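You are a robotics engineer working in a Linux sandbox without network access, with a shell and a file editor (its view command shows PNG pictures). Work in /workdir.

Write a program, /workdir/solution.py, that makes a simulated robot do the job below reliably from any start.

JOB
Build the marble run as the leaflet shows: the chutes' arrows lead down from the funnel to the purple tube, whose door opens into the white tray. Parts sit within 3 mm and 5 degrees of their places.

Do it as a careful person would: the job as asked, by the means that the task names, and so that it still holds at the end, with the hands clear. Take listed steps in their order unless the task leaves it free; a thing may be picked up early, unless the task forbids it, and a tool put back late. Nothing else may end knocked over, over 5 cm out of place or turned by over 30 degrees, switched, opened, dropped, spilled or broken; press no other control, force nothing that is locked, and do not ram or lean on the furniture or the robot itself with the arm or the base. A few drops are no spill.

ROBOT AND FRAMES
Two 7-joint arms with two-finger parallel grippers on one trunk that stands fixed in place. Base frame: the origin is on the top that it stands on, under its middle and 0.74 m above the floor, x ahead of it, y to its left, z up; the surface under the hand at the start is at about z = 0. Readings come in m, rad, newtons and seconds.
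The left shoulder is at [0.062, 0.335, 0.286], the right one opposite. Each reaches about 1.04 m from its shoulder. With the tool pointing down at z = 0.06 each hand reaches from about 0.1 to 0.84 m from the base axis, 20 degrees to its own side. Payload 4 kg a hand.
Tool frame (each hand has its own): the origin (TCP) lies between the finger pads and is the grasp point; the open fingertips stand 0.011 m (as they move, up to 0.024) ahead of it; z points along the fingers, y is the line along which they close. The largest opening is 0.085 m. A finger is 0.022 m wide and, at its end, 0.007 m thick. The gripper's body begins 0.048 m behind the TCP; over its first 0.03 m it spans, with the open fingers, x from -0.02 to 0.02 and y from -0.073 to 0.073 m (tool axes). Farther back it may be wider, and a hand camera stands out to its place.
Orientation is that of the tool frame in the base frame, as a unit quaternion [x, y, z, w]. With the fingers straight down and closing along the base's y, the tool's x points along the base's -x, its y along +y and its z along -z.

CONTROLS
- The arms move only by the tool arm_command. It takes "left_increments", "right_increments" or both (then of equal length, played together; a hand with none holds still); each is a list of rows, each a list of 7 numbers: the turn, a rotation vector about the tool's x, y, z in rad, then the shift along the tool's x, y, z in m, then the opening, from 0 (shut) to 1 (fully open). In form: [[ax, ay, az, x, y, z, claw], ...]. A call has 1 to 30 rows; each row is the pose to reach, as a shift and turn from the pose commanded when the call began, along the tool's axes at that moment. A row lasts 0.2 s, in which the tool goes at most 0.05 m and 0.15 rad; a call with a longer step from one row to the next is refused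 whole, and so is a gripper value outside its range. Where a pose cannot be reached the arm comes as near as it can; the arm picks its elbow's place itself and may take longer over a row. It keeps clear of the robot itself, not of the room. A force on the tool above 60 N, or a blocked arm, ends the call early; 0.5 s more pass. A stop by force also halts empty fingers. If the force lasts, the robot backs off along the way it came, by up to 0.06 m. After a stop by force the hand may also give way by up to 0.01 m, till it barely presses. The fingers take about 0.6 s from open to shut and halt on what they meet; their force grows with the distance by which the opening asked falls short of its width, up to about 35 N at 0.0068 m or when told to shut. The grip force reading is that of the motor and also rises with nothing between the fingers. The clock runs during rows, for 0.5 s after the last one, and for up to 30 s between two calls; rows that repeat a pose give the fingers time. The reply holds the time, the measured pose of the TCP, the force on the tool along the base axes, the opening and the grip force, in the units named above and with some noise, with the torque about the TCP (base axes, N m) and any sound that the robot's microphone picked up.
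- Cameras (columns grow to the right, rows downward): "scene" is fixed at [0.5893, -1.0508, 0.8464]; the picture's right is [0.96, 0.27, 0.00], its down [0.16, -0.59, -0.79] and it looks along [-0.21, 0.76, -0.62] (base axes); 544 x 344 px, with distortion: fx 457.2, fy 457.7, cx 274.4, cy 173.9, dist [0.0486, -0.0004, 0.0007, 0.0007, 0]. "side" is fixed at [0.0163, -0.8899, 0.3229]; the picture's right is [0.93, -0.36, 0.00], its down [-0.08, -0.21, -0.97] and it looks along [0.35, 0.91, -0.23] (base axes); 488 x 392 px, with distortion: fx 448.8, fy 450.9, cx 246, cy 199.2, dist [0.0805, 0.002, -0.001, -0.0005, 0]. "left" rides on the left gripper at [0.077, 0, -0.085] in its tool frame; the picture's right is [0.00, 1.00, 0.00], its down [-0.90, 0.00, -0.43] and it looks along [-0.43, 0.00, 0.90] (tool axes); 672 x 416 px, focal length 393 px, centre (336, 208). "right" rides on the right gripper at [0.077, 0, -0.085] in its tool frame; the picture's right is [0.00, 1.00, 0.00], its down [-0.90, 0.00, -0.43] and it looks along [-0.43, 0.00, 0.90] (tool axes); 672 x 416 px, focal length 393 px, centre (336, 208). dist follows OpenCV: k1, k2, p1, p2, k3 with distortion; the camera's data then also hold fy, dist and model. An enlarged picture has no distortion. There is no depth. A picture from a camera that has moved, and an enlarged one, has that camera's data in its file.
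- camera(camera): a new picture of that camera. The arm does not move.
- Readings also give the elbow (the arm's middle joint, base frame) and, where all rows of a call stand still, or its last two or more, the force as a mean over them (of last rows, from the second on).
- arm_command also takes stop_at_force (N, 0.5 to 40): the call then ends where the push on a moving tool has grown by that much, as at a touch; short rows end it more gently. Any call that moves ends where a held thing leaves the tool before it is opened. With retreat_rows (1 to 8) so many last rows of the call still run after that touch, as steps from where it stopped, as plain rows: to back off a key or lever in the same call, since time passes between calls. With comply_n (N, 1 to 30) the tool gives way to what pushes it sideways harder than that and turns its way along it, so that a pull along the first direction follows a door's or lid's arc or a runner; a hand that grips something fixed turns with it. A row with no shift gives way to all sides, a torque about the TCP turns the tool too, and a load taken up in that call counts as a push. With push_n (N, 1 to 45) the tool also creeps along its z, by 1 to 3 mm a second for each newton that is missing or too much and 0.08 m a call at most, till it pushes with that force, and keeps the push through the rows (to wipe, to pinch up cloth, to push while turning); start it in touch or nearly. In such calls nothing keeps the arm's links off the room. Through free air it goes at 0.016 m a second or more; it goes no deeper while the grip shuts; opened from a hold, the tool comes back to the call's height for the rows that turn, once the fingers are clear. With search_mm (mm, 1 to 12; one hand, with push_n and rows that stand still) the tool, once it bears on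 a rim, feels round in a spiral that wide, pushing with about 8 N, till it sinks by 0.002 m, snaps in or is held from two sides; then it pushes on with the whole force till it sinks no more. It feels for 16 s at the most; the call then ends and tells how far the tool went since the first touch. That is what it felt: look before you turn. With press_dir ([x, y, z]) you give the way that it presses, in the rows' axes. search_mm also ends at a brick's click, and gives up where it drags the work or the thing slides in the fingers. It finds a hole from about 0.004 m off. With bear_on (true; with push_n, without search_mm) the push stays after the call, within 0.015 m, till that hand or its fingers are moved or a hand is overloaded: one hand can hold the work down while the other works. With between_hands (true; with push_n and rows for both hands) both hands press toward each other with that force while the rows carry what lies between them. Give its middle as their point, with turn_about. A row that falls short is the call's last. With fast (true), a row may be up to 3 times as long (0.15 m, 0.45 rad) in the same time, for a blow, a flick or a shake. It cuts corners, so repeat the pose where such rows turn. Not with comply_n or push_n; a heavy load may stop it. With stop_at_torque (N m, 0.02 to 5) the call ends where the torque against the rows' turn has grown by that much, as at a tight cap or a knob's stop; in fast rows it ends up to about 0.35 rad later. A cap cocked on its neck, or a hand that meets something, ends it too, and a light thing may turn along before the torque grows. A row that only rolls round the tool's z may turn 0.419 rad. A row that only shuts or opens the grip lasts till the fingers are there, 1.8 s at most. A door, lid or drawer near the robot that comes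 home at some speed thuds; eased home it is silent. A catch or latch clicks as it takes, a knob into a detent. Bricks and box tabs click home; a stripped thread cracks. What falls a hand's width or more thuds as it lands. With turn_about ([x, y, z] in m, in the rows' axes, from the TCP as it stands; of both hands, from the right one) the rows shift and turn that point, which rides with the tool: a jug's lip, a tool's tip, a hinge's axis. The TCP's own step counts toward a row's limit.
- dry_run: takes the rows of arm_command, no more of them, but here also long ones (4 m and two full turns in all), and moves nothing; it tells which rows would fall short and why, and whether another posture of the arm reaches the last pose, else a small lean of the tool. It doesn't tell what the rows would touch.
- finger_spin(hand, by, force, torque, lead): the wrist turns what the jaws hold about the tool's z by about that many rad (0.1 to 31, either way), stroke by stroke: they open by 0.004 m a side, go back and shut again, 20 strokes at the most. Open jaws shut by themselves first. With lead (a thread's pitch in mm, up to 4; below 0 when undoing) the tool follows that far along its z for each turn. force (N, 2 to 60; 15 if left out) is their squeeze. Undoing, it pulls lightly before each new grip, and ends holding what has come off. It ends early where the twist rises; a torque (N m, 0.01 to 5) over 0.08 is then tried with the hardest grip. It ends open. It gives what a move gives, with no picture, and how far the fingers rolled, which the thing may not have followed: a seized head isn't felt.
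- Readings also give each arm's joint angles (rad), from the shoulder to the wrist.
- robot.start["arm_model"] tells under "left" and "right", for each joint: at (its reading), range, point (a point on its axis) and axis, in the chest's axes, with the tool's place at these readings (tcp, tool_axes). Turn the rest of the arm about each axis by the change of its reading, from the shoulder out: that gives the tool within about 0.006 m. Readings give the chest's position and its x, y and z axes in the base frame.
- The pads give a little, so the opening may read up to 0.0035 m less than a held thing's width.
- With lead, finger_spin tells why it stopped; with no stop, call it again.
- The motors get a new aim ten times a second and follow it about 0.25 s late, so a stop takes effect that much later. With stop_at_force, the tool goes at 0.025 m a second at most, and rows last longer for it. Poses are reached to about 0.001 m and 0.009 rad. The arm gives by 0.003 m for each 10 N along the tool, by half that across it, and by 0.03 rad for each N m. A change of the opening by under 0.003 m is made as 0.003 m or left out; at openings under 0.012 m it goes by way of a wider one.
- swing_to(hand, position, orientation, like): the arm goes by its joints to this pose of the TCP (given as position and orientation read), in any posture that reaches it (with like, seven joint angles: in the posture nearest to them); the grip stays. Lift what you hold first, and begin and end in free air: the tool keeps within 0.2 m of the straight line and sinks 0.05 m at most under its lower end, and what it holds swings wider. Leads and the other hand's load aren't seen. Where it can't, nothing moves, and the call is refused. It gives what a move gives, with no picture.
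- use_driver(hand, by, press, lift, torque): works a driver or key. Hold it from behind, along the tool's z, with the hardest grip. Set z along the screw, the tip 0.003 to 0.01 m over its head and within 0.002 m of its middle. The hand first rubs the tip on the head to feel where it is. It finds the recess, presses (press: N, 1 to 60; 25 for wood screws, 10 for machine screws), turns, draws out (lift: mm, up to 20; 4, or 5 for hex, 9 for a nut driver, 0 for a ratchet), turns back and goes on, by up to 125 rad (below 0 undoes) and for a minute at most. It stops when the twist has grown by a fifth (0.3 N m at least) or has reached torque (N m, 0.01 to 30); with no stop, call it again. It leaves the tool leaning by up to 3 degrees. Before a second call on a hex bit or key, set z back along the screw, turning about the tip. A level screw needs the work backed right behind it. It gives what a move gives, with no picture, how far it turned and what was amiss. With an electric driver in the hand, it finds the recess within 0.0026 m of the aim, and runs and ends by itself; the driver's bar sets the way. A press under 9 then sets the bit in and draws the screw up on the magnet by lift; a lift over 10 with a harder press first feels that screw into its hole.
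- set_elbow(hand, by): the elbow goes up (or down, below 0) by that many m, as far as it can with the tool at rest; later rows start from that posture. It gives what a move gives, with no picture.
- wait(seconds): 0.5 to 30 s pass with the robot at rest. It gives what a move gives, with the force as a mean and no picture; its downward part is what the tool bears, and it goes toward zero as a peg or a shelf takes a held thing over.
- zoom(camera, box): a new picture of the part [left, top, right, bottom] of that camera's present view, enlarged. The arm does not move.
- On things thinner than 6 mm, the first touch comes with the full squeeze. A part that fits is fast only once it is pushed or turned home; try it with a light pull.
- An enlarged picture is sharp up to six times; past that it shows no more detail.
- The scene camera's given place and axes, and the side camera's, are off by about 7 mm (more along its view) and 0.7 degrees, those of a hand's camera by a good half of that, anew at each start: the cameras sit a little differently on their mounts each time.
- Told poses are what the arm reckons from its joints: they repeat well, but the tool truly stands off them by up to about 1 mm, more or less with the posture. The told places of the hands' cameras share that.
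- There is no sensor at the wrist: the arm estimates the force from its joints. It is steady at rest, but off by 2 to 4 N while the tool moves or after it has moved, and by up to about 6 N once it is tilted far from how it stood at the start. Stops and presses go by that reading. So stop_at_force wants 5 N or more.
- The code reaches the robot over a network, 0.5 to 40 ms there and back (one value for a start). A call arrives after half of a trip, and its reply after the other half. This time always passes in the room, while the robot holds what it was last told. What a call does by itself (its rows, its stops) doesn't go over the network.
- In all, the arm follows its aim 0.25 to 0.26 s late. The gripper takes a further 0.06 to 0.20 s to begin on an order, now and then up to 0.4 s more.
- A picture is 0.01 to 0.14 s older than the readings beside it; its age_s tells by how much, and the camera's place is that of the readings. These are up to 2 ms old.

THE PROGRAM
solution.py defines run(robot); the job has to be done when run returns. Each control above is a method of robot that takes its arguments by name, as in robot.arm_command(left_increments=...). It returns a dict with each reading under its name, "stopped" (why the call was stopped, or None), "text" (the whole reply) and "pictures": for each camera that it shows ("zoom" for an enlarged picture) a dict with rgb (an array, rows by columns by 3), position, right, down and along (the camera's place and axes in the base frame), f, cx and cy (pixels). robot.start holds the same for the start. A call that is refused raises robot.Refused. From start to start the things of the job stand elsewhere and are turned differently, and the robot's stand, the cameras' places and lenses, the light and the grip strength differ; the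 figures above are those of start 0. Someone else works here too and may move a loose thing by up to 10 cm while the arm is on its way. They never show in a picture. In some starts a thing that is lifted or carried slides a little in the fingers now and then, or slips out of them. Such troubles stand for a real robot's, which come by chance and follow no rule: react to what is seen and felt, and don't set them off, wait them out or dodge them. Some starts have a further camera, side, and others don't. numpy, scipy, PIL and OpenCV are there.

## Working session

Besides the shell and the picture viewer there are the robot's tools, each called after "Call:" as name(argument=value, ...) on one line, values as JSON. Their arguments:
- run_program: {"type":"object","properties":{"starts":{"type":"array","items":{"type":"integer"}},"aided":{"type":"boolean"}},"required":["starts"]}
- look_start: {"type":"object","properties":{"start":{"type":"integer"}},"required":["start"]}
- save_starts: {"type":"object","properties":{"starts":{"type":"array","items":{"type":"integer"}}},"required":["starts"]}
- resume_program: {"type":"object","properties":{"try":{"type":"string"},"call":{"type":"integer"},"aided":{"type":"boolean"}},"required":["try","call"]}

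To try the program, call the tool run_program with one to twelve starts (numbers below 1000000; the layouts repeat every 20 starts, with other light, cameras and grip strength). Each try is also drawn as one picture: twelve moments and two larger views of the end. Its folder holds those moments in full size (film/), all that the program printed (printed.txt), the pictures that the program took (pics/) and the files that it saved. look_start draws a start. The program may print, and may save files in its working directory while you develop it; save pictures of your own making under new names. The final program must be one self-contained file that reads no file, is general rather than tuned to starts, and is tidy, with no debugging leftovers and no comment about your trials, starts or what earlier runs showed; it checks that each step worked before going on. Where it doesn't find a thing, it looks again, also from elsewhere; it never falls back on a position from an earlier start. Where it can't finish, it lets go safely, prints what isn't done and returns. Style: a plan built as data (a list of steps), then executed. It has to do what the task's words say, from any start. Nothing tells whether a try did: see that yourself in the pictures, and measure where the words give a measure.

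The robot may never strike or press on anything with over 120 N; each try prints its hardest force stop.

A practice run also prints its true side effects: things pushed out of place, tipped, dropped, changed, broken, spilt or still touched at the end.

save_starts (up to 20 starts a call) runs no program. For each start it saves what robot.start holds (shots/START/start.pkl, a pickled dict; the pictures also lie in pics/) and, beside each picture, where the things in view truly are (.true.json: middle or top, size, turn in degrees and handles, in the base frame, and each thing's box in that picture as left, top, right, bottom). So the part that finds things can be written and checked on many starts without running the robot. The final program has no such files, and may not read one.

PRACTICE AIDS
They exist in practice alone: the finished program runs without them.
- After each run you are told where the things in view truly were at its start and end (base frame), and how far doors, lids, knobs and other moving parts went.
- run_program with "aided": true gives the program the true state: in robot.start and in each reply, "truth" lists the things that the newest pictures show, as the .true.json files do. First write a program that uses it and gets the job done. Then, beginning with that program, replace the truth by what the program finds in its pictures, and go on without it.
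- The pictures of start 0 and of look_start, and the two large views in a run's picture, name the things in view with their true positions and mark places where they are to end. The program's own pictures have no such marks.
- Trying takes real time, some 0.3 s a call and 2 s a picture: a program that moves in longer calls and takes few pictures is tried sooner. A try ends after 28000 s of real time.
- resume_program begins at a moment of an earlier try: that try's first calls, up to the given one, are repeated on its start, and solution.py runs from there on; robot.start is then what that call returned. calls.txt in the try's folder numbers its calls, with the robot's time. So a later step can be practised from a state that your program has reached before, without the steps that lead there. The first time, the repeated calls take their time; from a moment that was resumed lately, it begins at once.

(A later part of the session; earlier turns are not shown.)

```bash
cd /workdir && cat src/e_find.py src/f_bench.py
```

```text
# ---------------------------------------------------------------------------- finding things

# The turns about its x at which a part can rest on a flat top.
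RESTS = {"tube": (0, np.pi / 2, np.pi), "roof": (0, 1.13, np.pi / 2, 2.33),
         "funnel": (0, 1.06, np.pi / 2, np.pi), "chute": (0, np.pi / 2, -np.pi / 2, np.pi)}
YAWS = np.linspace(-np.pi, np.pi, 24, endpoint=False)
PART_COLOURS = sorted({step.kind.split()[0] for step in PLAN})
# Mark goes up to 1, turned tells that the arrow or door was seen, detail is in pixels a mm.
Sighting = namedtuple("Sighting", "body mark turned detail")


def resting(kind, roll, yaw, place):
    """A part that rests on the level of the place, with its middle over it."""
    body = Body(kind, pose(turn(Z, yaw) @ turn(X, roll)))
    foot = (*body.middle[:2], apply(body.pose, body.shape.corners)[:, 2].min())
    return body.moved(pose(place=np.subtract(place, foot)))


def ground_under(point, base):
    on_plate = (np.abs(apply(inverse(base.pose), point)[:2]) < PLATE_HALF).all()
    return np.array([*point[:2], PLATE_TOP if on_plate else 0.0])


def find_plate(shots):
    """The pose of the base to a few mm, from a map of where the table looks wooden; or None."""
    cell = 0.004
    places = grid(np.arange(-0.05, 0.75, cell), np.arange(-0.6, 0.6, cell), [PLATE_TOP])[:, :, 0]
    votes = np.array([lookup((1.0 * shot.mask("wooden") - shot.mask("table")) * shot.clear, shot.project(places))
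                      for shot in shots])
    wood = (votes.sum(0) / np.maximum(np.abs(votes).sum(0), 1)).astype(np.float32)
    around = grid(*[np.arange(-38, 39) * cell] * 2, [0])[:, :, 0]
    best = (0.45, None)
    for yaw in np.arange(0, np.pi, 0.04):
        beyond = (np.abs(around @ turn(Z, yaw))[..., :2] - PLATE_HALF).max(-1)
        pattern = np.clip(-beyond / cell, -1, 1) * (beyond < 0.016)
        scores = cv2.filter2D(wood, -1, pattern / np.abs(pattern).sum(), borderType=cv2.BORDER_CONSTANT)
        if scores.max() > best[0]:
            best = scores.max(), pose(turn(Z, yaw), places.reshape(-1, 3)[scores.argmax()] * (1, 1, 0))
    return best[1]


def agreement(shot, body, coloured):
    """Near 1 where the colour fills the body's outline and ends there."""
    inside = shot.silhouette(body)
    pixel = MM * shot.scale(body.middle)
    border = grown(inside, 2 + 3 * pixel) & ~grown(inside, 1 + 0.5 * pixel) & shot.clear
    inside &= shot.clear
    if not inside.any() or not border.any():
        return 0.0
    covered = np.any([shot.mask(colour) for colour in PART_COLOURS], 0) & ~coloured
    in_view = shot.sees(apply(body.pose, body.shape.corners)).mean()
    return ((coloured + 0.6 * covered)[inside].mean() - coloured[border].mean()) * min(1, 0.3 + in_view)


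def door_found(shot, tube):
    """The purple tube turned to where one sees out through its door; or None."""
    mouth = apply(tube.pose, np.vstack([circle(r * MM, TUBE.height, 4 * r) for r in range(2, 15, 2)]))
    mouth = mouth[shot.sees(mouth)]
    hue = lookup(shot.hsv[..., 0], shot.project(mouth))
    bright = lookup(shot.rgb[..., 1], shot.project(mouth)) > 30
    through = bright & (hue > 15) & (hue < 200)
    beyond = mouth + 0.08 * unit(mouth - shot.eye)
    turned = [tube.spun(yaw) for yaw in np.arange(0, 2 * np.pi, 0.06)]
    open_rays = [~body.hides(beyond, shot.eye, 0) for body in turned]
    overlap = [(rays & through).sum() / ((rays | through).sum() + 12) for rays in open_rays]
    return turned[np.argmax(overlap)] if max(overlap) > 0.4 else None


def arrow_found(shot, chute):
    """The chute turned to where its white arrows point; or None."""
    x, across = grid(np.arange(-30, 31, 2) * MM, np.arange(-7, 8) * MM).reshape(-1, 2).T
    arrow = np.abs(across) < np.where(x < 0.004, 0.0027 * (x > -0.028), (0.028 - x) * 0.32)
    faces = [np.stack([x, across, 0.014 + SLOPE * x], 1)]
    faces += [np.stack([x, 0 * x + y, 0.0205 + SLOPE * x + across], 1) for y in (-0.013, 0.013)]
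    fits = []
    for yaw in (0, np.pi):
        body = chute.spun(yaw)
        eye = unit(apply(inverse(body.pose), shot.eye))
        points = apply(body.pose, np.vstack(faces))
        seen = np.repeat([eye[2] > 0.3, eye[1] < -0.35, eye[1] > 0.35], len(x))
        seen &= shot.sees(points) & ~body.hides(points, shot.eye)
        if seen.sum() < 100:
            return None
        pale = -sample(shot.hsv, shot.project(points[seen])[None])[0, :, 1]
        drawn = np.tile(arrow, 3)[seen]
        fits.append(Fit(body, unit(pale - pale.mean()) @ unit(drawn - drawn.mean())))
    worse, better = sorted(fits, key=lambda found: found.support)
    return better.body if better.support > max(0.5, worse.support + 0.1) else None


def best_placed(shot, bodies, evidence, blob):
    """Shifts each body to where its outline covers most evidence, and gives the best two."""
    left, top, width, height = cv2.boundingRect(blob.astype(np.uint8))
    ranked = []
    for body in bodies:
        outline = shot.silhouette(body).astype(np.uint8)
        x, y, w, h = cv2.boundingRect(outline)
        if w:
            padded = cv2.copyMakeBorder(evidence, h // 2, h, w // 2, w, cv2.BORDER_CONSTANT)
            scores = cv2.matchTemplate(padded[top:top + height + h, left:left + width + w],
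                                       outline[y:y + h, x:x + w].astype(np.float32), cv2.TM_CCORR)
            _, score, _, at = cv2.minMaxLoc(scores)
            pixel = shot.project(body.middle) + at + (left - w // 2 - x, top - h // 2 - y)
            ranked.append(Fit(body.moved(pose(place=shot.on_level(pixel, body.middle[2]) - body.middle)), score))
    return [found.body for found in sorted(ranked, key=lambda found: -found.support)[:2]]


def colour_patches(shot, colour, built):
    """Where loose things of that colour are, without holes and specks."""
    coloured = ndimage.binary_fill_holes(grown(grown(shot.mask(colour), 2), -2))
    for body in built:
        if body.colour == colour:
            coloured &= ~grown(shot.silhouette(body), min(12, 3 * MM * shot.scale(body.middle)))
    return grown(grown(coloured, -1), 1)


def sight(shot, kind, seed, base, explained):
    """The resting pose that best explains the patch of colour at the seed; or None."""
    colour, form = kind.split()
    coloured = colour_patches(shot, colour, explained) & shot.clear
    labels, count = ndimage.label(coloured)
    if not count:
        return None
    pixels = np.argwhere(coloured)
    blob = labels == labels[tuple(pixels[length(pixels[:, ::-1] - shot.project(seed)).argmin()])]
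    ground = shot.mask("table") | shot.silhouette(base)
    if ground[grown(blob, 3 + 6 * MM * shot.scale(seed)) & ~blob].sum() < 0.08 * blob.sum():
        return None
    evidence = (coloured - (0.4 + 0.6 * ground) * (~coloured & ~shot.mask(colour) & shot.clear)).astype(np.float32)
    best = Fit(None, 0.5)
    for roll in RESTS[form]:
        yaws = YAWS[:12] if form == "chute" else YAWS if 0 < roll < np.pi else [0]
        ways = freedom([X * 0.006, Y * 0.006], [Z * 0.2] if len(yaws) > 1 else [])
        bodies = [resting(kind, roll, yaw, ground_under(seed, base)) for yaw in yaws]
        for body in best_placed(shot, bodies, evidence, blob):
            body, support = fit(shot, body, ways)
            mark = 0.6 * agreement(shot, body, coloured) + 0.4 * support - 0.03 * (roll != 0)
            best = max(best, Fit(body, mark), key=lambda found: found.support)
        if best.support > 0.88:
            break
    if best.body is None:
        return None
    turned = arrow_found(shot, best.body) if form == "chute" else \
        door_found(shot, best.body) if best.body.shape is EXIT else best.body
    return Sighting(turned or best.body, best.support, turned is not None, shot.scale(seed) * MM)


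def detect(shot, kind, base, built):
    """The loose parts of this kind in the picture, standing or lying."""
    colour, form = kind.split()
    unexplained, result = colour_patches(shot, colour, built) & shot.clear, []
    for _ in range(20):
        labels, count = ndimage.label(unexplained)
        if not count:
            break
        blob = labels == 1 + np.bincount(labels.ravel())[1:].argmax()
        seed = shot.on_level(np.argwhere(blob).mean(0)[::-1], 0.022)
        pixel = MM * shot.scale(seed)
        if seed[0] > -0.01 and pixel > 0.4 and blob.sum() > (1200 if form == "chute" else 450) * pixel ** 2:
            found = sight(shot.around(seed, SHAPES[form].reach + 0.05), kind, seed, base,
                          built + [other.body for other in result])
            if found:
                result.append(found)
                blob &= grown(shot.silhouette(found.body), 3 * pixel)
        unexplained &= ~blob
    return result


def gone(shot, body):
    """Whether the picture shows bare table or wood where the body was."""
    inside = shot.silhouette(body) & shot.clear
    if not inside.any() or shot.sees(apply(body.pose, body.shape.corners)).mean() < 0.4:
        return False
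    bare = (shot.mask("table") | shot.mask("wooden")) & ~colour_patches(shot, body.colour, [])
    return bare[inside].mean() > 0.5


def distinct(sightings):
    """The best sightings first, without those that repeat or overlap a better one."""
    kept = []
    for new in sorted(sightings, key=lambda s: -s.mark - 0.1 * s.turned - 0.12 * np.log(min(s.detail, 2))):
        if all(min(old.body.distance(new.body.middle), new.body.distance(old.body.middle)) > 0.01 for old in kept):
            kept.append(new)
    return kept


# ---------------------------------------------------------------------------- the table and moving over it

CARRY = 0.115  # clears what stands about on the table
# Views as x, distance to the arm's own side, z and tilt.
SURVEY = [(0.44, 0.26, 0.40, 0.2), (0.42, 0.04, 0.40, 0.3), (0.34, 0.15, 0.36, -0.1)]
WIDER_SURVEY = [(0.40, 0.50, 0.38, 0.2), (0.32, 0.38, 0.34, -0.1), (0.50, 0.14, 0.40, 0.4), (0.28, 0.0, 0.34, 0.0)]
# Views of the sockets as the tool's roll, its height over them and its shift to the side.
CALIBRATION = [(0, 0.2, 0.0), (-1.2, 0.13, -0.06), (-2.4, 0.13, 0.05), (2.4, 0.13, -0.05), (1.2, 0.13, 0.06)]


class Bench:
    """The two arms and what they know about the table."""

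    def __init__(self, robot):
        self.robot = robot
        self.arms = [Arm(robot, "left"), Arm(robot, "right")]
        self.room = {arm: 0.43 for arm in self.arms}
        self.base, self.done, self.shots = None, [], []
        self.sightings = {step.kind: [] for step in PLAN}

    def other(self, arm):
        return self.arms[arm is self.arms[0]]

    def goal(self, step):
        ends = np.array([(*SOCKETS[column], SOCKET_TOP - SPIGOT + LEVEL * step.level) for column in step.columns])
        facing = ends[1] - ends[0] if len(ends) == 2 else -Y
        return Body(step.kind, self.base.pose @ pose(turn(Z, heading(facing)), ends.mean(0)))

    @property
    def built(self):
        return [self.goal(step) for step in self.done]

    @property
    def loose(self):
        return [sighting.body for sightings in self.sightings.values() for sighting in sightings]

    @property
    def wanted(self):
        held = Counter(arm.load.kind for arm in self.arms if arm.load)
        return Counter(step.kind for step in PLAN if step not in self.done) - held

    @property
    def tower_top(self):
        return max([0] + [SOCKET_TOP + LEVEL * (step.level + 1) for step in self.done])

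    def beside_tower(self, points):
        """Distance from the tower as seen from above."""
        if not self.done:
            return np.ones(points.shape[:-1])
        columns = apply(self.base.pose, BASE.axes)[:, :2]
        return np.min([segment_distance(points[..., :2], *pair)
                       for pair in itertools.combinations(columns, 2)], 0) - TUBE.radius

    def clearance(self, points, bodies=()):
        """Distance of each point from the tower, the base, the robot's own posts and the bodies."""
        posts = [(0, 0)] + [arm.shoulder[:2] for arm in self.arms]
        return np.min([np.maximum(self.beside_tower(points), points[..., 2] - self.tower_top) - 0.003]
                      + [length(points[..., :2] - post) - 0.055 for post in posts]
                      + [body.distance(points) for body in [self.base, *bodies]], 0)

    def doubt(self, points):
        """0 for points that were seen in front of bare table, 1 for those only seen in front of something."""
        free, seen = np.zeros((2,) + points.shape[:-1], bool)
        for shot in self.shots:
            pixels = shot.project(points)
            free |= lookup(shot.mask("table"), pixels, False)
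            seen |= lookup(shot.clear, pixels, False)
        free |= (np.abs(apply(inverse(self.base.pose), points)[..., :2]) < PLATE_HALF).all(-1)
        return np.where(free, 0, np.where(seen, 1, 0.1))

    def strain(self, arm, tools):
        """What speaks against the arm being at these poses; infinite where it can't be there."""
        joints, leeway, other = arm.posture(tools), arm.leeway(tools), self.other(arm)
        elbow = arm.sign * arm.shoulder[1] - UPPER_ARM * np.sin(joints[..., 1]) * np.sin(joints[..., 0])
        hand = np.stack([tools[..., :2, 3], (arm.shoulder + arm.wrist(tools))[..., :2]])
        apart = segment_distance(hand, other.shoulder[:2], self.parking(other)[:2, 3]).min(0)
        possible = (leeway > 0.06) & (apart > 0.2) & (np.abs(joints[..., 0]) < 1.9) \
            & (np.maximum(elbow, (arm.sign * hand[..., 1]).max(0)) < self.room[arm] - 0.08)
        cost = np.maximum(0.3 - leeway, 0) * 2 + np.maximum(0.9 - joints[..., 3], 0) + np.maximum(-joints[..., 1], 0)
        return np.where(possible, cost, np.inf)

    def parking(self, arm):
        return pose(pointing(0, 0.2), (0.42, arm.sign * min(0.52, self.room[arm] - 0.17), 0.40))

    def travel(self, arm, target):
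        """Parks the other arm, and goes up, over all that is in the way and down to the target."""
        other = self.other(arm)
        if length((other.pose - self.parking(other))[:3, 3]) > 0.01:
            self.fly(other, self.parking(other))
        self.fly(arm, target)

    def fly(self, arm, target):
        points = gripper_points(arm.width)
        if arm.load:
            points = np.vstack([points, apply(arm.load.pose, arm.load.shape.corners)])
        for _ in range(3):
            tools = arm.arc(arm.pose, target)
            swept = np.array([apply(tool, points) for tool in tools])
            floor = np.where(self.beside_tower(swept) < 0.025, max(CARRY, self.tower_top + 0.024), CARRY)
            needed = tools[:, 2, 3] + np.maximum((floor - swept[..., 2]).max(1), 0)
            needed = np.minimum(np.maximum.accumulate(needed), np.maximum.accumulate(needed[::-1])[::-1])
            tools[:, 2, 3] = ndimage.maximum_filter1d(needed, 3)
            stopped = arm.move(*tools, target, rest=1)
            if stopped:
                raise Trouble(f"the {arm.side} arm stopped on its way: {stopped}")
            arm.raise_elbow()
            miss = inverse(arm.pose) @ target
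            if length(miss[:3, 3]) < 0.005 and length(rotation_vector(miss)) < 0.04:
                return
        raise Trouble(f"the {arm.side} arm did not get where it was sent")

    def wake(self):
        """Brings both arms up and into the posture that all later moves start from."""
        for arm in self.arms:
            x, y, _ = arm.pose[:3, 3]
            arm.move(pose(arm.pose[:3, :3], (min(x, 0.44), y, 0.40)))
        for arm in self.arms:
            try:
                arm.swing(self.parking(arm))
            except self.robot.Refused:
                arm.raise_elbow()
                self.fly(arm, self.parking(arm))

    def pictures(self, views, arms):
        for arm in arms:
            for x, aside, z, tilt in views:
                self.travel(arm, pose(pointing(0, tilt), (x, arm.sign * min(aside, self.room[arm] - 0.17), z)))
                yield arm, arm.look()

    def measure_room(self, shots):
        """How far the table reaches to each side."""
        for arm in self.arms:
            places = grid(np.linspace(0.05, 0.55, 50), arm.sign * np.arange(0.43, 0.8, 0.01), [0])[:, :, 0]
            bare, seen = np.sum([[lookup(mask & shot.clear, shot.project(places))
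                                  for mask in (grown(shot.mask("table"), -2), True)] for shot in shots], (0, 2))
            self.room[arm] = np.abs(places[0, bare > 5 + 0.2 * seen, 1]).max(initial=0.43)

    def locate_base(self, shots):
        plate = find_plate(shots)
        if plate is None:
            return False
        ways = freedom([X * 0.014, Y * 0.014, Z * 0.004], [Z * 0.06])
        rankings = []
        for body in (Body("wooden base", plate).spun(yaw) for yaw in (0, np.pi)):
            best_shots = sorted(shots, key=lambda shot: -shot.sees(apply(body.pose, BASE.corners)).mean())[:3]
            rankings.append(sorted((fit(shot, body, ways) for shot in best_shots), key=lambda found: -found.support))
        found = max(rankings, key=lambda fits: sum(support for _, support in fits))[0]
        if found.support > 0.45:
            self.base = found.body.moved(pose(place=-Z * found.body.pose[2, 3]))
        return found.support > 0.45

    def socket_rays(self, arm):
        """Looks at the sockets from all round. Gives told camera poses, sockets and rays in camera axes."""
        middle = apply(self.base.pose, BASE.axes.mean(0) + Z * SOCKET_TOP)
        outward = unit((middle - arm.shoulder) * (1, 1, 0))
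        area = apply(self.base.pose, np.vstack([circle(0.035, SOCKET_TOP, 12) + axis for axis in BASE.axes]))
        for roll, height, aside in CALIBRATION:
            axes = pointing(heading(outward) + roll)
            pushes = np.linspace(-0.12, 0.12, 25)
            tools = np.array([pose(axes, middle + axes @ (0, aside, -height) + outward * push) for push in pushes])
            self.travel(arm, tools[np.argmin(self.strain(arm, tools) + 10 * np.abs(pushes))])
            shot = arm.look(area)
            base = fit(shot, self.base, freedom([X * 0.02, Y * 0.02, Z * 0.01], [Z * 0.06])).body
            for axis in BASE.axes:
                socket = Body("wooden socket", base.pose @ pose(place=axis))
                socket, support = fit(shot, socket, freedom([X * 0.002, Y * 0.002]))
                if support > 0.6 and shot.sees(apply(socket.pose, SOCKET.corners)).mean() > 0.8:
                    ray = apply(inverse(shot.pose), apply(socket.pose, Z * SOCKET_TOP))
                    yield shot.told, axis + Z * SOCKET_TOP, unit(ray)

    def calibrate(self, arm):
        """Finds how the camera sits on its mount, together with the base's exact place."""
        rays = list(self.socket_rays(arm))

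        def unpack(values):
            return (pose(turn(values[3:6], 1), values[:3]),
                    self.base.pose @ pose(turn(Z, values[8]), (*values[6:8], 0)))

        def misses(values):
            mount, base = unpack(values)
            gaps = [np.cross(apply(inverse(told @ mount) @ base, socket), ray) / MM for told, socket, ray in rays]
            return np.concatenate(gaps + [values[:6] * 40, values[6:]])

        solved = least_squares(misses, np.zeros(9), loss="soft_l1", f_scale=0.4)
        if len(rays) < 9 or np.abs(solved.fun[:-9]).max() > 1.5:
            raise Trouble(f"the views of the sockets from the {arm.side} hand do not agree")
        arm.mount, self.base.pose = unpack(solved.x)

    def absorb(self, shot):
        """Updates the loose parts from the picture, and gives those that it shows."""
        self.shots = self.shots[:6] + self.shots[6:][-9:] + [shot]
        wanted, fresh = self.wanted, []
        for kind, known in self.sightings.items():
            found = detect(shot, kind, self.base, self.built) if wanted[kind] else []
            kept = [old._replace(mark=old.mark - 0.004) for old in known if not gone(shot, old.body)]
            self.sightings[kind] = distinct(found + kept)[:wanted[kind]]
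            fresh += found
        return fresh

    def get_bearings(self):
        views = list(self.pictures(SURVEY, self.arms))
        self.measure_room([shot for _, shot in views])
        if not self.locate_base([shot for _, shot in views]):
            views += self.pictures(WIDER_SURVEY, self.arms)
            if not self.locate_base([shot for _, shot in views]):
                raise Trouble("the base is not to be seen")
        for arm in self.arms[::-1]:
            self.calibrate(arm)
        for arm, shot in views:
            shot.remount(arm.mount)
            self.absorb(shot)

    def search_for(self, kind):
        """Looks over the table until a part of this kind is plain to see."""
        self.sightings[kind] = []
        for views in (SURVEY, WIDER_SURVEY):
            for _, shot in self.pictures(views, self.arms):
                self.absorb(shot)
                if any(sighting.mark > 0.72 for sighting in self.sightings[kind]):
                    return
        if not self.sightings[kind]:
            raise Trouble(f"no {kind} is to be seen")

    def lookout(self, arm, point, yaw):
        """A pose from which the camera has a close, slanting view of the point, about from that side."""
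        options = grid([0, -0.4, 0.4, -0.9, 0.9, -1.6, 1.6], [0, -0.15, 0.15, -0.3, 0.3],
                       [0, -0.03, 0.04, 0.08], [0, 0.05, 0.1, 0.16]).reshape(-1, 4)
        spot = np.array([*point[:2], CARRY + 0.025])
        tools = np.array([pose(pointing(yaw + more, tilt), spot + turn(Z, yaw + more) @ (0.03 + ahead, 0, up))
                          for more, tilt, ahead, up in options])
        costs = np.abs(options) @ (1, 2, 10, 8) + self.strain(arm, tools)
        points = gripper_points(WIDEST)
        for index in np.argsort(costs)[:np.isfinite(costs).sum()]:
            if self.clearance(apply(tools[index], points)).min() > 0.015:
                return tools[index]
        raise Trouble(f"the {arm.side} hand can't get a close look there")
```

```bash
cd /workdir && cat src/g_build.py src/z_dev.py
```

```text
# ---------------------------------------------------------------------------- building

# Width between the fingers, height of the gripped point, and how far the fingertips reach past it.
HOLDS = {"tube": (0.036, 0.030, 0.014), "chute": (0.026, 0.022, 0.012),
         "roof": (0.036, 0.0145, 0.005), "funnel": (0.0565, 0.032, 0.012)}
TILTS = np.radians([0, 12, -12, 24, -24, 36, -36, 48])
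PLAY = 0.016  # how much wider than a part the fingers open
HOVER = 0.068
ATTEMPTS = 6
Grasp = namedtuple("Grasp", "cost arm tool body")


def hovers(tools):
    """The two poses from which the camera sees past the held part to its seat."""
    return np.array([shifted(tools, Z * HOVER) @ pose(place=Y * aside) for aside in (-0.055, 0.055)])


def grasp_tools(body):
    """Tool poses that hold the part, and how awkward each is."""
    width, height, past = HOLDS[body.form]
    if body.form == "chute":
        yaws = heading(body.pose[:, 0]) + np.array([0, np.pi])
    elif np.sin(body.lean) > 0.05:
        yaws = heading(body.pose[:, 2]) + np.array([0, np.pi])
    elif body.round:
        yaws = YAWS
    else:
        yaws = heading(-body.pose[:, 0]) + np.linspace(-0.5, 0.5, 5)
    floor = apply(body.pose, body.shape.corners)[:, 2].min() + (0.0095 if body.lean < 0.5 else 0.003)
    tools, costs = [], []
    for yaw, tilt in itertools.product(yaws, TILTS):
        axes = pointing(yaw, tilt)
        tip = apply(body.pose, Z * height) + axes[:, 2] * past
        tip[2] = max(tip[2], floor + 0.011 * abs(np.sin(tilt)))
        tools.append(pose(axes, tip - axes[:, 2] * fingertip(width)))
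        costs.append(2 * abs(tilt) + (body.shape is EXIT) * abs(axes[:, 1] @ body.pose[:3, 0]))
    return np.array(tools), np.array(costs)


def crossing(eyes, points):
    """The point nearest to the rays from the eyes through the points, and how far it is from them."""
    across = [np.eye(3) - np.outer(ray, ray) for ray in unit(np.subtract(points, eyes))]
    point = np.linalg.solve(sum(across), sum(a @ eye for a, eye in zip(across, eyes)))
    return point, length(across[0] @ (point - eyes[0]))


class Builder(Bench):
    def goal_poses(self, step):
        goal = self.goal(step)
        return np.array([goal.spun(yaw).pose for yaw in (YAWS if goal.round else [0])])

    def placing_strain(self, arm, tools, start):
        roll = np.abs(arm.posture(tools)[..., 6] - arm.posture(start)[..., None, 6])
        return self.strain(arm, np.array([tools, *hovers(tools)])).max(0) + 0.08 * roll

    def crowding(self, tool, opening, bodies):
        """What speaks against the hand being there; infinite where it would hit something."""
        points = apply(tool, gripper_points(opening))
        gap = self.clearance(points, [body for body in bodies if body.distance(tool[:3, 3]) < 0.2]).min()
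        if gap < 0.0015 or points[:, 2].min() < 0.002:
            return np.inf
        low = points[points[:, 2] < CARRY][::3]
        wider = low + 0.008 * unit((low - tool[:3, 3]) * (1, 1, 0))
        return 3 * max(0, 1 - gap / 0.02) ** 2 + self.doubt(np.vstack([low, wider])).sum() / 25

    def best_grasp(self, bodies, goals):
        """The best way to take one of the bodies so that the same arm can set it at one of the goals."""
        best = Grasp(np.inf, None, None, None)
        for body, arm in itertools.product(bodies, self.arms):
            tools, costs = grasp_tools(body)
            placing = goals @ (inverse(body.pose) @ tools)[:, None]
            upright = placing[..., 2, 2] < -0.45
            costs = costs + np.where(upright, self.placing_strain(arm, placing, tools), np.inf).min(1)
            costs += self.strain(arm, np.array([tools, shifted(tools, Z * CARRY)])).max(0)
            costs += 0.08 * np.abs(arm.posture(tools)[:, 6] - arm.joints[6]) + length(body.middle - arm.pose[:3, 3])
            neighbours = [other for other in self.loose if other.kind != body.kind or other.distance(body.middle) > 0.01]
            for index in np.argsort(costs):
                if costs[index] >= best.cost:
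                    break
                cost = costs[index] + self.crowding(tools[index], HOLDS[body.form][0] + PLAY, neighbours)
                if cost < best.cost:
                    best = Grasp(cost, arm, tools[index], body)
        return best if best.arm else None

    def inspect(self, arm, body, yaw):
        """Takes a close look. Gives the part as it is seen there now, or None."""
        arm.claw = (HOLDS[body.form][0] + PLAY) / WIDEST
        self.travel(arm, self.lookout(arm, body.middle, yaw))
        self.forget(body)
        found = [sighting for sighting in self.absorb(arm.look())
                 if sighting.body.kind == body.kind and length(sighting.body.middle - body.middle) < 0.025]
        return found[0] if found else None

    def forget(self, body):
        self.sightings[body.kind] = [sighting for sighting in self.sightings[body.kind]
                                     if length(sighting.body.middle - body.middle) > 0.025]

    def fetch(self, step):
        """Picks up a part for the step, straight after a close look at it, and gives the arm."""
        other_side = 0.0
        for _ in range(8):
            if not self.sightings[step.kind]:
                self.search_for(step.kind)
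            goals = self.goal_poses(step)
            bodies = [sighting.body.spun(spin) for sighting in self.sightings[step.kind]
                      for spin in ([0] if sighting.turned else YAWS[::12 if sighting.body.form == "chute" else 4])]
            planned = self.best_grasp(bodies, goals)
            if planned is None:
                raise Trouble(f"no hand can take the {step.kind} to its place")
            seen = self.inspect(planned.arm, planned.body, heading(planned.tool[:, 0]) + other_side)
            if seen and seen.turned and seen.mark > 0.65:
                other_side = 0.0
                grasp = self.best_grasp([seen.body], goals)
                if grasp and grasp.arm is planned.arm:
                    self.pick(grasp)
                    return grasp.arm
            elif seen:
                other_side = 2.1
        raise Trouble(f"no {step.kind} was seen well enough to take it")

    def pick(self, grasp):
        _, arm, tool, body = grasp
        width = HOLDS[body.form][0]
        self.travel(arm, shifted(tool, Z * max(0.05, CARRY + 0.02 - tool[2, 3])))
        if arm.move(tool, speed=0.025, stop_at_force=8):
            raise Trouble(f"the hand met something on its way down to the {body.kind}")
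        arm.grip(width - 0.009)
        self.forget(body)
        if abs(arm.width - width) > 0.003:
            raise Trouble(f"the fingers did not close on the {body.kind} as they should")
        arm.load = body.moved(inverse(arm.pose))
        if arm.move(shifted(tool, Z * 0.06), speed=0.08) or abs(arm.width - width) > 0.003:
            raise Trouble(f"the {body.kind} did not come up with the hand")

    def regard_load(self, arm, shot):
        """Measures how the part sits in the fingers now."""
        held = arm.load.moved(shot.tool)
        across, axis = shot.tool[:3, 1], held.pose[:3, 2]
        ahead = np.cross(across, axis)
        spin = [axis * {CHUTE: 0.03, EXIT: 0.2}[held.shape]] if not held.round else []
        for wide in (1, 2.5):
            ways = freedom([ahead * 0.007 * wide, across * 0.003, axis * 0.007 * wide], [across * 0.15 * wide] + spin)
            slid = fit(shot, held, ways)
            if slid.support > 0.65:
                break
        unslid = fit(shot, held, freedom([ahead * 0.003, across * 0.003, axis * 0.0007], [across * 0.006] + spin))
        change = np.abs(apply(slid.body.pose, held.shape.corners) - apply(unslid.body.pose, held.shape.corners)).max()
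        found = slid if slid.support > unslid.support + 0.05 and change > 0.001 else unslid
        if found.support < 0.45:
            raise Trouble(f"the {held.kind} is not to be seen in the fingers")
        arm.load = found.body.moved(inverse(shot.tool))

    def rims_under(self, step):
        """For each spigot: the rim that takes it, and the built parts that may hide that rim."""
        for column in step.columns:
            below = [old for old in self.done if old.level == step.level - 1 and column in old.columns]
            kind = f"{below[0].kind.split()[0]} rim" if below else "wooden socket"
            level = self.goal(below[0]).pose[2, 3] if below else 0
            yield (Body(kind, self.base.pose @ pose(place=(*SOCKETS[column], level))),
                   [self.goal(old) for old in self.done if old.level >= step.level])

    def measure_seat(self, arm, step, goal):
        """Looks at the rims from two sides, and gives the goal pose as they really stand."""
        rims, eyes, centres = list(self.rims_under(step)), [], []
        views = sorted(hovers(goal @ inverse(arm.load.pose)), key=lambda view: length((view - arm.pose)[:3, 3]))
        for view in views:
            if not eyes:
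                self.travel(arm, view)
            elif arm.move(view, speed=0.12, rest=1):
                raise Trouble("the hand stopped over the tower")
            shot = arm.look(np.vstack([apply(rim.pose, circle(0.03, rim.shape.height, 12)) for rim, _ in rims]
                                      + [apply(arm.pose @ arm.load.pose, arm.load.shape.corners)]))
            self.regard_load(arm, shot)
            fits = [fit(shot, rim, freedom([X * 0.009, Y * 0.009]), others + [arm.load.moved(shot.tool)])
                    for rim, others in rims]
            if min(support for _, support in fits) < 0.5:
                raise Trouble(f"the seat of the {step.kind} is not where it was")
            eyes.append(shot.eye)
            centres.append([apply(rim.pose, Z * rim.shape.height) for rim, _ in fits])
        tops, gaps = (np.array(v) for v in zip(*(crossing(eyes, points) for points in zip(*centres))))
        if gaps.max() > 0.001 or np.abs(tops[:, 2] - SPIGOT - goal[2, 3]).max() > 0.004:
            raise Trouble(f"the two views of the seat of the {step.kind} do not agree")
        axes = turn(Z, heading(tops[1] - tops[0])) if len(tops) == 2 else goal[:3, :3]
        return pose(axes, tops.mean(0) - Z * SPIGOT)

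    def insert(self, arm, tool):
        """Lowers the part into its seat, feeling round for it where it catches on the rim."""
        arm.move(shifted(tool, Z * 0.011), speed=0.02, rest=1)
        for spiral in (None, 2, 3, 5):
            if spiral:
                arm.command([arm.pose] * 2, push_n=8, search_mm=spiral, press_dir=(-arm.pose[2, :3]).tolist())
            else:
                arm.move(shifted(tool, Z * 0.009), shifted(tool, -Z * 0.002), speed=0.006, stop_at_force=5)
            if arm.pose[2, 3] - tool[2, 3] < 0.002:
                return True
        return False

    def release(self, arm):
        arm.grip(min(WIDEST, arm.width + PLAY))
        arm.load = None
        arm.move(shifted(arm.pose, Z * 0.075), speed=0.08, rest=1)

    def place(self, arm, step):
        goals = self.goal_poses(step)
        costs = self.placing_strain(arm, goals @ inverse(arm.load.pose), arm.pose)
        if not np.isfinite(costs.min()):
            raise Trouble(f"the {arm.side} hand can't reach the place of the {step.kind}")
        seat = self.measure_seat(arm, step, goals[costs.argmin()])
        tool = seat @ inverse(arm.load.pose)
        if arm.move(shifted(tool, Z * HOVER), shifted(tool, Z * 0.022), speed=0.1):
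            raise Trouble("the hand stopped over the seat")
        self.regard_load(arm, arm.look(apply(arm.pose @ arm.load.pose, arm.load.shape.corners * 1.3 - Z * 0.006)))
        if not self.insert(arm, seat @ inverse(arm.load.pose)):
            raise Trouble(f"the {step.kind} did not go into its seat")
        self.release(arm)
        shot = arm.look()
        found = fit(shot, Body(step.kind, seat), freedom([X * 0.003, Y * 0.003, Z * 0.007], [X * 0.12, Y * 0.12]))
        if found.support < 0.5 or found.body.pose[2, 3] - seat[2, 3] > 0.003 or found.body.lean > 0.07:
            raise Trouble(f"the {step.kind} does not sit as it should")
        self.done.append(step)
        base = fit(shot, self.base, freedom([X * 0.006, Y * 0.006], [Z * 0.04]), self.built)
        if base.support > 0.5:
            self.base = base.body

    def recover(self):
        for arm in self.arms:
            if arm.load and abs(arm.width - HOLDS[arm.load.form][0]) > 0.004:
                arm.load = None
            if not arm.load and arm.pose[2, 3] < 0.3:
                self.release(arm)

    def do(self, step):
        for _ in range(ATTEMPTS):
            try:
                holders = [arm for arm in self.arms if arm.load]
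                self.place(holders[0] if holders else self.fetch(step), step)
                return True
            except (Trouble, self.robot.Refused) as trouble:
                print(f"{step.kind}: {trouble}")
                self.recover()
        return False


def run(robot):
    builder = Builder(robot)
    builder.wake()
    builder.get_bearings()
    for step in PLAN:
        if not builder.do(step):
            break
    for arm in builder.arms:
        builder.fly(arm, builder.parking(arm))
    print(len(builder.done), "of", len(PLAN))


import time as _time, traceback as _tb
np.set_printoptions(precision=2, suppress=True, linewidth=200)
_LOG = open('log.txt', 'w'); _S = {'n': 0, 't': 0, 'pics': 0}
def log(*a): print('[%d %.0f]' % (_S['n'], _S['t']), *a, file=_LOG, flush=True)
def _wrap(cls, name, after=None, before=None):
    old = getattr(cls, name)
    def new(self, *a, **k):
        b = before(self, *a, **k) if before else None
        try: r = old(self, *a, **k)
        except Trouble as e:
            if not getattr(e, 'logged', 0): log('TROUBLE', name, e); e.logged = 1
            raise
        if after: after(self, r, b, *a, **k)
        return r
    setattr(cls, name, new)
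def _b(b): return '%s %s yaw %.1f lean %.1f' % (b.kind, (b.middle / MM).round(1), np.degrees(heading(b.pose[:, 0])), np.degrees(b.lean))
_fit = fit; _V = [False]
def fit(shot, body, ways, others=()):
    r = _fit(shot, body, ways, others)
    if _tb.extract_stack(limit=2)[0].name not in ('sight', 'socket_rays', '<genexpr>'):
        log('    fit', body.kind, 'd(tool)', (r.body.pose - body.pose)[:3, 3] @ shot.tool[:3, :3] / MM, 'r', np.degrees(rotation_vector(r.body.pose @ inverse(body.pose)) @ shot.tool[:3, :3]), 'sup %.2f' % r.support)
    return r
_wrap(Bench, 'calibrate', lambda s, r, b, arm: log('cal', arm.side, arm.mount[:3, 3] / MM, rotation_vector(arm.mount) * 1e3, _b(s.base), list(s.room.values())))
_wrap(Bench, 'get_bearings', lambda s, r, b: [log('  ', _b(x.body), '%.2f' % x.mark, x.turned) for v in s.sightings.values() for x in v])
_wrap(Bench, 'fly'); _wrap(Bench, 'search_for', before=lambda s, k, *a: log('SEARCH', k))
_wrap(Builder, 'do', before=lambda s, step: log('=====', step))
_wrap(Builder, 'fetch'); _wrap(Builder, 'place')
_wrap(Builder, 'inspect', lambda s, r, b, arm, body, yaw: log('inspect', arm.side, _b(body), '->', r and (_b(r.body), round(r.mark, 2), r.turned)))
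_wrap(Builder, 'pick', lambda s, r, b, g: log('picked w', g.arm.width), lambda s, g: log('pick', g.arm.side, 'cost %.2f' % g.cost, 'yaw %.0f tilt %.0f' % (np.degrees(heading(g.tool[:, 0])), np.degrees(np.arcsin(g.tool[2, 0])))))
_wrap(Builder, 'regard_load', lambda s, r, b, arm, shot: log('  load', arm.load.pose[:3, 3] / MM, np.degrees(arm.load.pose[:2, 2])))
_wrap(Builder, 'measure_seat', lambda s, r, b, arm, step, goal: log('  seat', (r - goal)[:3, 3] / MM, np.degrees(rotation_vector(r @ inverse(goal))[2]).round(2)))
def _ins0(s, arm, tool, *a): _V[0] = (tool,)
def _ins1(s, r, b, arm, tool, *a): _V[0] = False; log('  INSERT', r, (arm.pose - tool)[:3, 3] @ tool[:3, :3] / MM)
_wrap(Builder, 'insert', _ins1, _ins0)
def _cmd(s, r, b, tools, **k):
    if _V[0]: log('    cmd', (s.pose - _V[0][0])[:3, 3] @ _V[0][0][:3, :3] / MM, 'f', s.force, 'search' if 'search_mm' in k else '', (r or '')[:150])
    elif r: log('    STOP', s.side, r, s.pose[:3, 3], s.force, s.width, s.joints)
_wrap(Arm, 'command', _cmd)
class _Robot:
    def __init__(s, r): s.r = r
    def __getattr__(s, k):
        v = getattr(s.r, k)
        if k in ('start', 'Refused'): return v
        def call(**kw):
            _S['n'] += 1; o = v(**kw); _S['t'] = o.get('clock', _S['t']); _S['pics'] += len(o['pictures'])
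            if 'sound' in o['text'] or 'heard' in o['text']: log('SOUND', [l for l in o['text'].split('\n') if 'sound' in l or 'heard' in l])
            if 'search_mm' in kw: log('    text', o['text'].split('chest axes')[-1].split('\n', 1)[-1][:300])
            return o
        return call
_run = run
def run(robot):
    t = _time.time()
    try: _run(_Robot(robot))
    finally: log('END real %.0f cpu %.0f pics %d' % (_time.time() - t, _time.process_time(), _S['pics']))
```

```bash
cd /workdir && cat dev/leaf.py; ls dev tmp runs; cat tmp/dv.py tmp/tr.py tmp/ed.py tmp/w2.py
```

```text
def run(robot):
    t=[t for t in robot.start['truth'] if t['name']=='marble run base'][0];c=robot.start['pictures']['scene']
    b=Builder(robot);b.wake();A=b.arms[1]
    b.travel(A,pose(pointing(0,1.15),(.42,t['centre'][1]-.05 if t['centre'][1]<.08 else .03,.42)));A.look()
dev:
leaf.py
lib0.py
probe.py
probe2.py

runs:
002_start0
003_start0
004_start0
005_start0
006_start0
006_start1
006_start2
006_start3
006_start4
006_start5
006_start6
006_start7
006_start8
006_start9
007_start0
008_start0
009_start0
010_start0

tmp:
a.png
b.png
cal.pkl
cal.py
cal2.py
cal3.py
col.py
dv.py
e1.py
e2.py
e3.py
e4.py
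ed.py
g1.py
grid.py
kin0.py
lf.py
m1.py
m2.py
m_scene0.png
m_scene1.png
mont.py
sv.py
sv2.py
swingchk.py
tr.py
v1.py
w.py
w2.py
w3.py
import glob,json,sys,time,pickle
sys.path.insert(0,'/workdir/tmp')
for _f in sorted(glob.glob('/workdir/src/[a-y]_*.py')): exec(compile(open(_f).read(),_f,'exec'))
from tr import truth
np.set_printoptions(precision=2,suppress=True,linewidth=170)
def pic(f):
    c=json.load(open(f[:-3]+'json'));c['rgb']=cv2.imread(f)[...,::-1];return c
KIND={'marble run base':'wooden base','purple exit tube':'purple tube','pink turret roof':'pink roof'}
def tbodies(s):
    out=[]
    for t in truth(s%20):
        k=KIND.get(t['name'],t['name'])
        if k.split()[-1] in SHAPES: out.append(Body(k,pose(turn(Z,np.radians(t['yaw'])),[*t['centre'][:2],0])))
    return out
def draw(shot,bodies,others=(),up=2,crop=True,size=400):
    im=cv2.resize(np.clip(shot.rgb[...,::-1]*1.3,0,255).astype(np.uint8),None,fx=up,fy=up,interpolation=cv2.INTER_CUBIC);al=[]
    for b in bodies:
        _,px,_=visible_edges(shot,b,others);al.append(px)
        for p in (px+.5)*up-.5: cv2.circle(im,tuple((p*8).round().astype(int)),6,(255,255,255) if b.form!='base' else (0,0,255),-1,cv2.LINE_AA,3)
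    if crop and al and len(np.vstack(al)):
        px=np.vstack(al)*up;c=(px.min(0)+px.max(0))/2;h=int((px.max(0)-px.min(0)).max()*1.15)+10
        im=cv2.getRectSubPix(im,(h,h),tuple(map(float,c)))
    if crop: im=cv2.resize(im,(size,size),interpolation=cv2.INTER_AREA)
    return im
def sheet(ims,cols,out='/workdir/tmp/a.png'):
    ims=list(ims)
    while len(ims)%cols: ims.append(ims[0]*0)
    cv2.imwrite(out,np.vstack([np.hstack(ims[i:i+cols]) for i in range(0,len(ims),cols)]))
import json,glob,pickle
def truth(s):
    T={}
    for f in glob.glob(f'shots/{s}/pics/*.true.json'):
        for t in json.load(open(f))['things']:
            T[(t['name'],tuple(t.get('centre',t.get('top'))))]=t
    return sorted(T.values(),key=lambda t:t['name'])
if __name__=='__main__':
  for s in range(20):
    d=pickle.load(open(f'shots/{s}/start.pkl','rb'))
    print('==',s,d['left_position'],d['right_position'],d['chest position'],list(d['pictures']))
    print('; '.join(f"{t['name'].replace('marble run ','').replace(' tube','').replace(' turret roof','').replace(' chute','C')} {t['centre'][0]:.2f},{t['centre'][1]:.2f}"+(f" y{t['yaw']:.0f}" if any(k in t['name'] for k in ('base','leaflet','chute')) else '')+(f" T{t['tilt']}" if t['tilt'] else '') for t in truth(s)))
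def sub(f,a,b,n=1):
    p='/workdir/src/'+f;s=open(p).read();assert s.count(a)>=1,(f,a);assert n!=1 or s.count(a)==1,('many',f,a);open(p,'w').write(s.replace(a,b))
def cut(f,a,b,new):
    p='/workdir/src/'+f;s=open(p).read();i=s.index(a);j=s.index(b,i) if b else len(s);open(p,'w').write(s[:i]+new+s[j:])
from dv import *
class R: start=pickle.load(open('shots/0/start.pkl','rb'))
for s in range(10):
    shots=[]
    for n in('left','right'):
        fs=sorted(glob.glob(f'runs/006_start{s}/pics/*{n}.png'))[1:4];g=balance(pic(fs[0]));shots+=[Shot(pic(f),np.eye(4),g) for f in fs]
    b=Bench(R);b.measure_room(shots);base=[x for x in tbodies(s) if x.form=='base'][0];ok=b.locate_base(shots)
    loose=lambda sh:(sh.hsv[...,0]>65)&(sh.hsv[...,0]<175)&(sh.hsv[...,1]>.07)&(sh.hsv[...,1]<.32)
    print(s,np.array(list(b.room.values())),base.pose[1,3],ok,(b.base.pose-base.pose)[:3,3]/MM,np.degrees(rotation_vector(b.base.pose@inverse(base.pose)))[2].round(1),np.array([sh.mask('table')[grown(loose(sh),-5)].mean() for sh in shots]))
```

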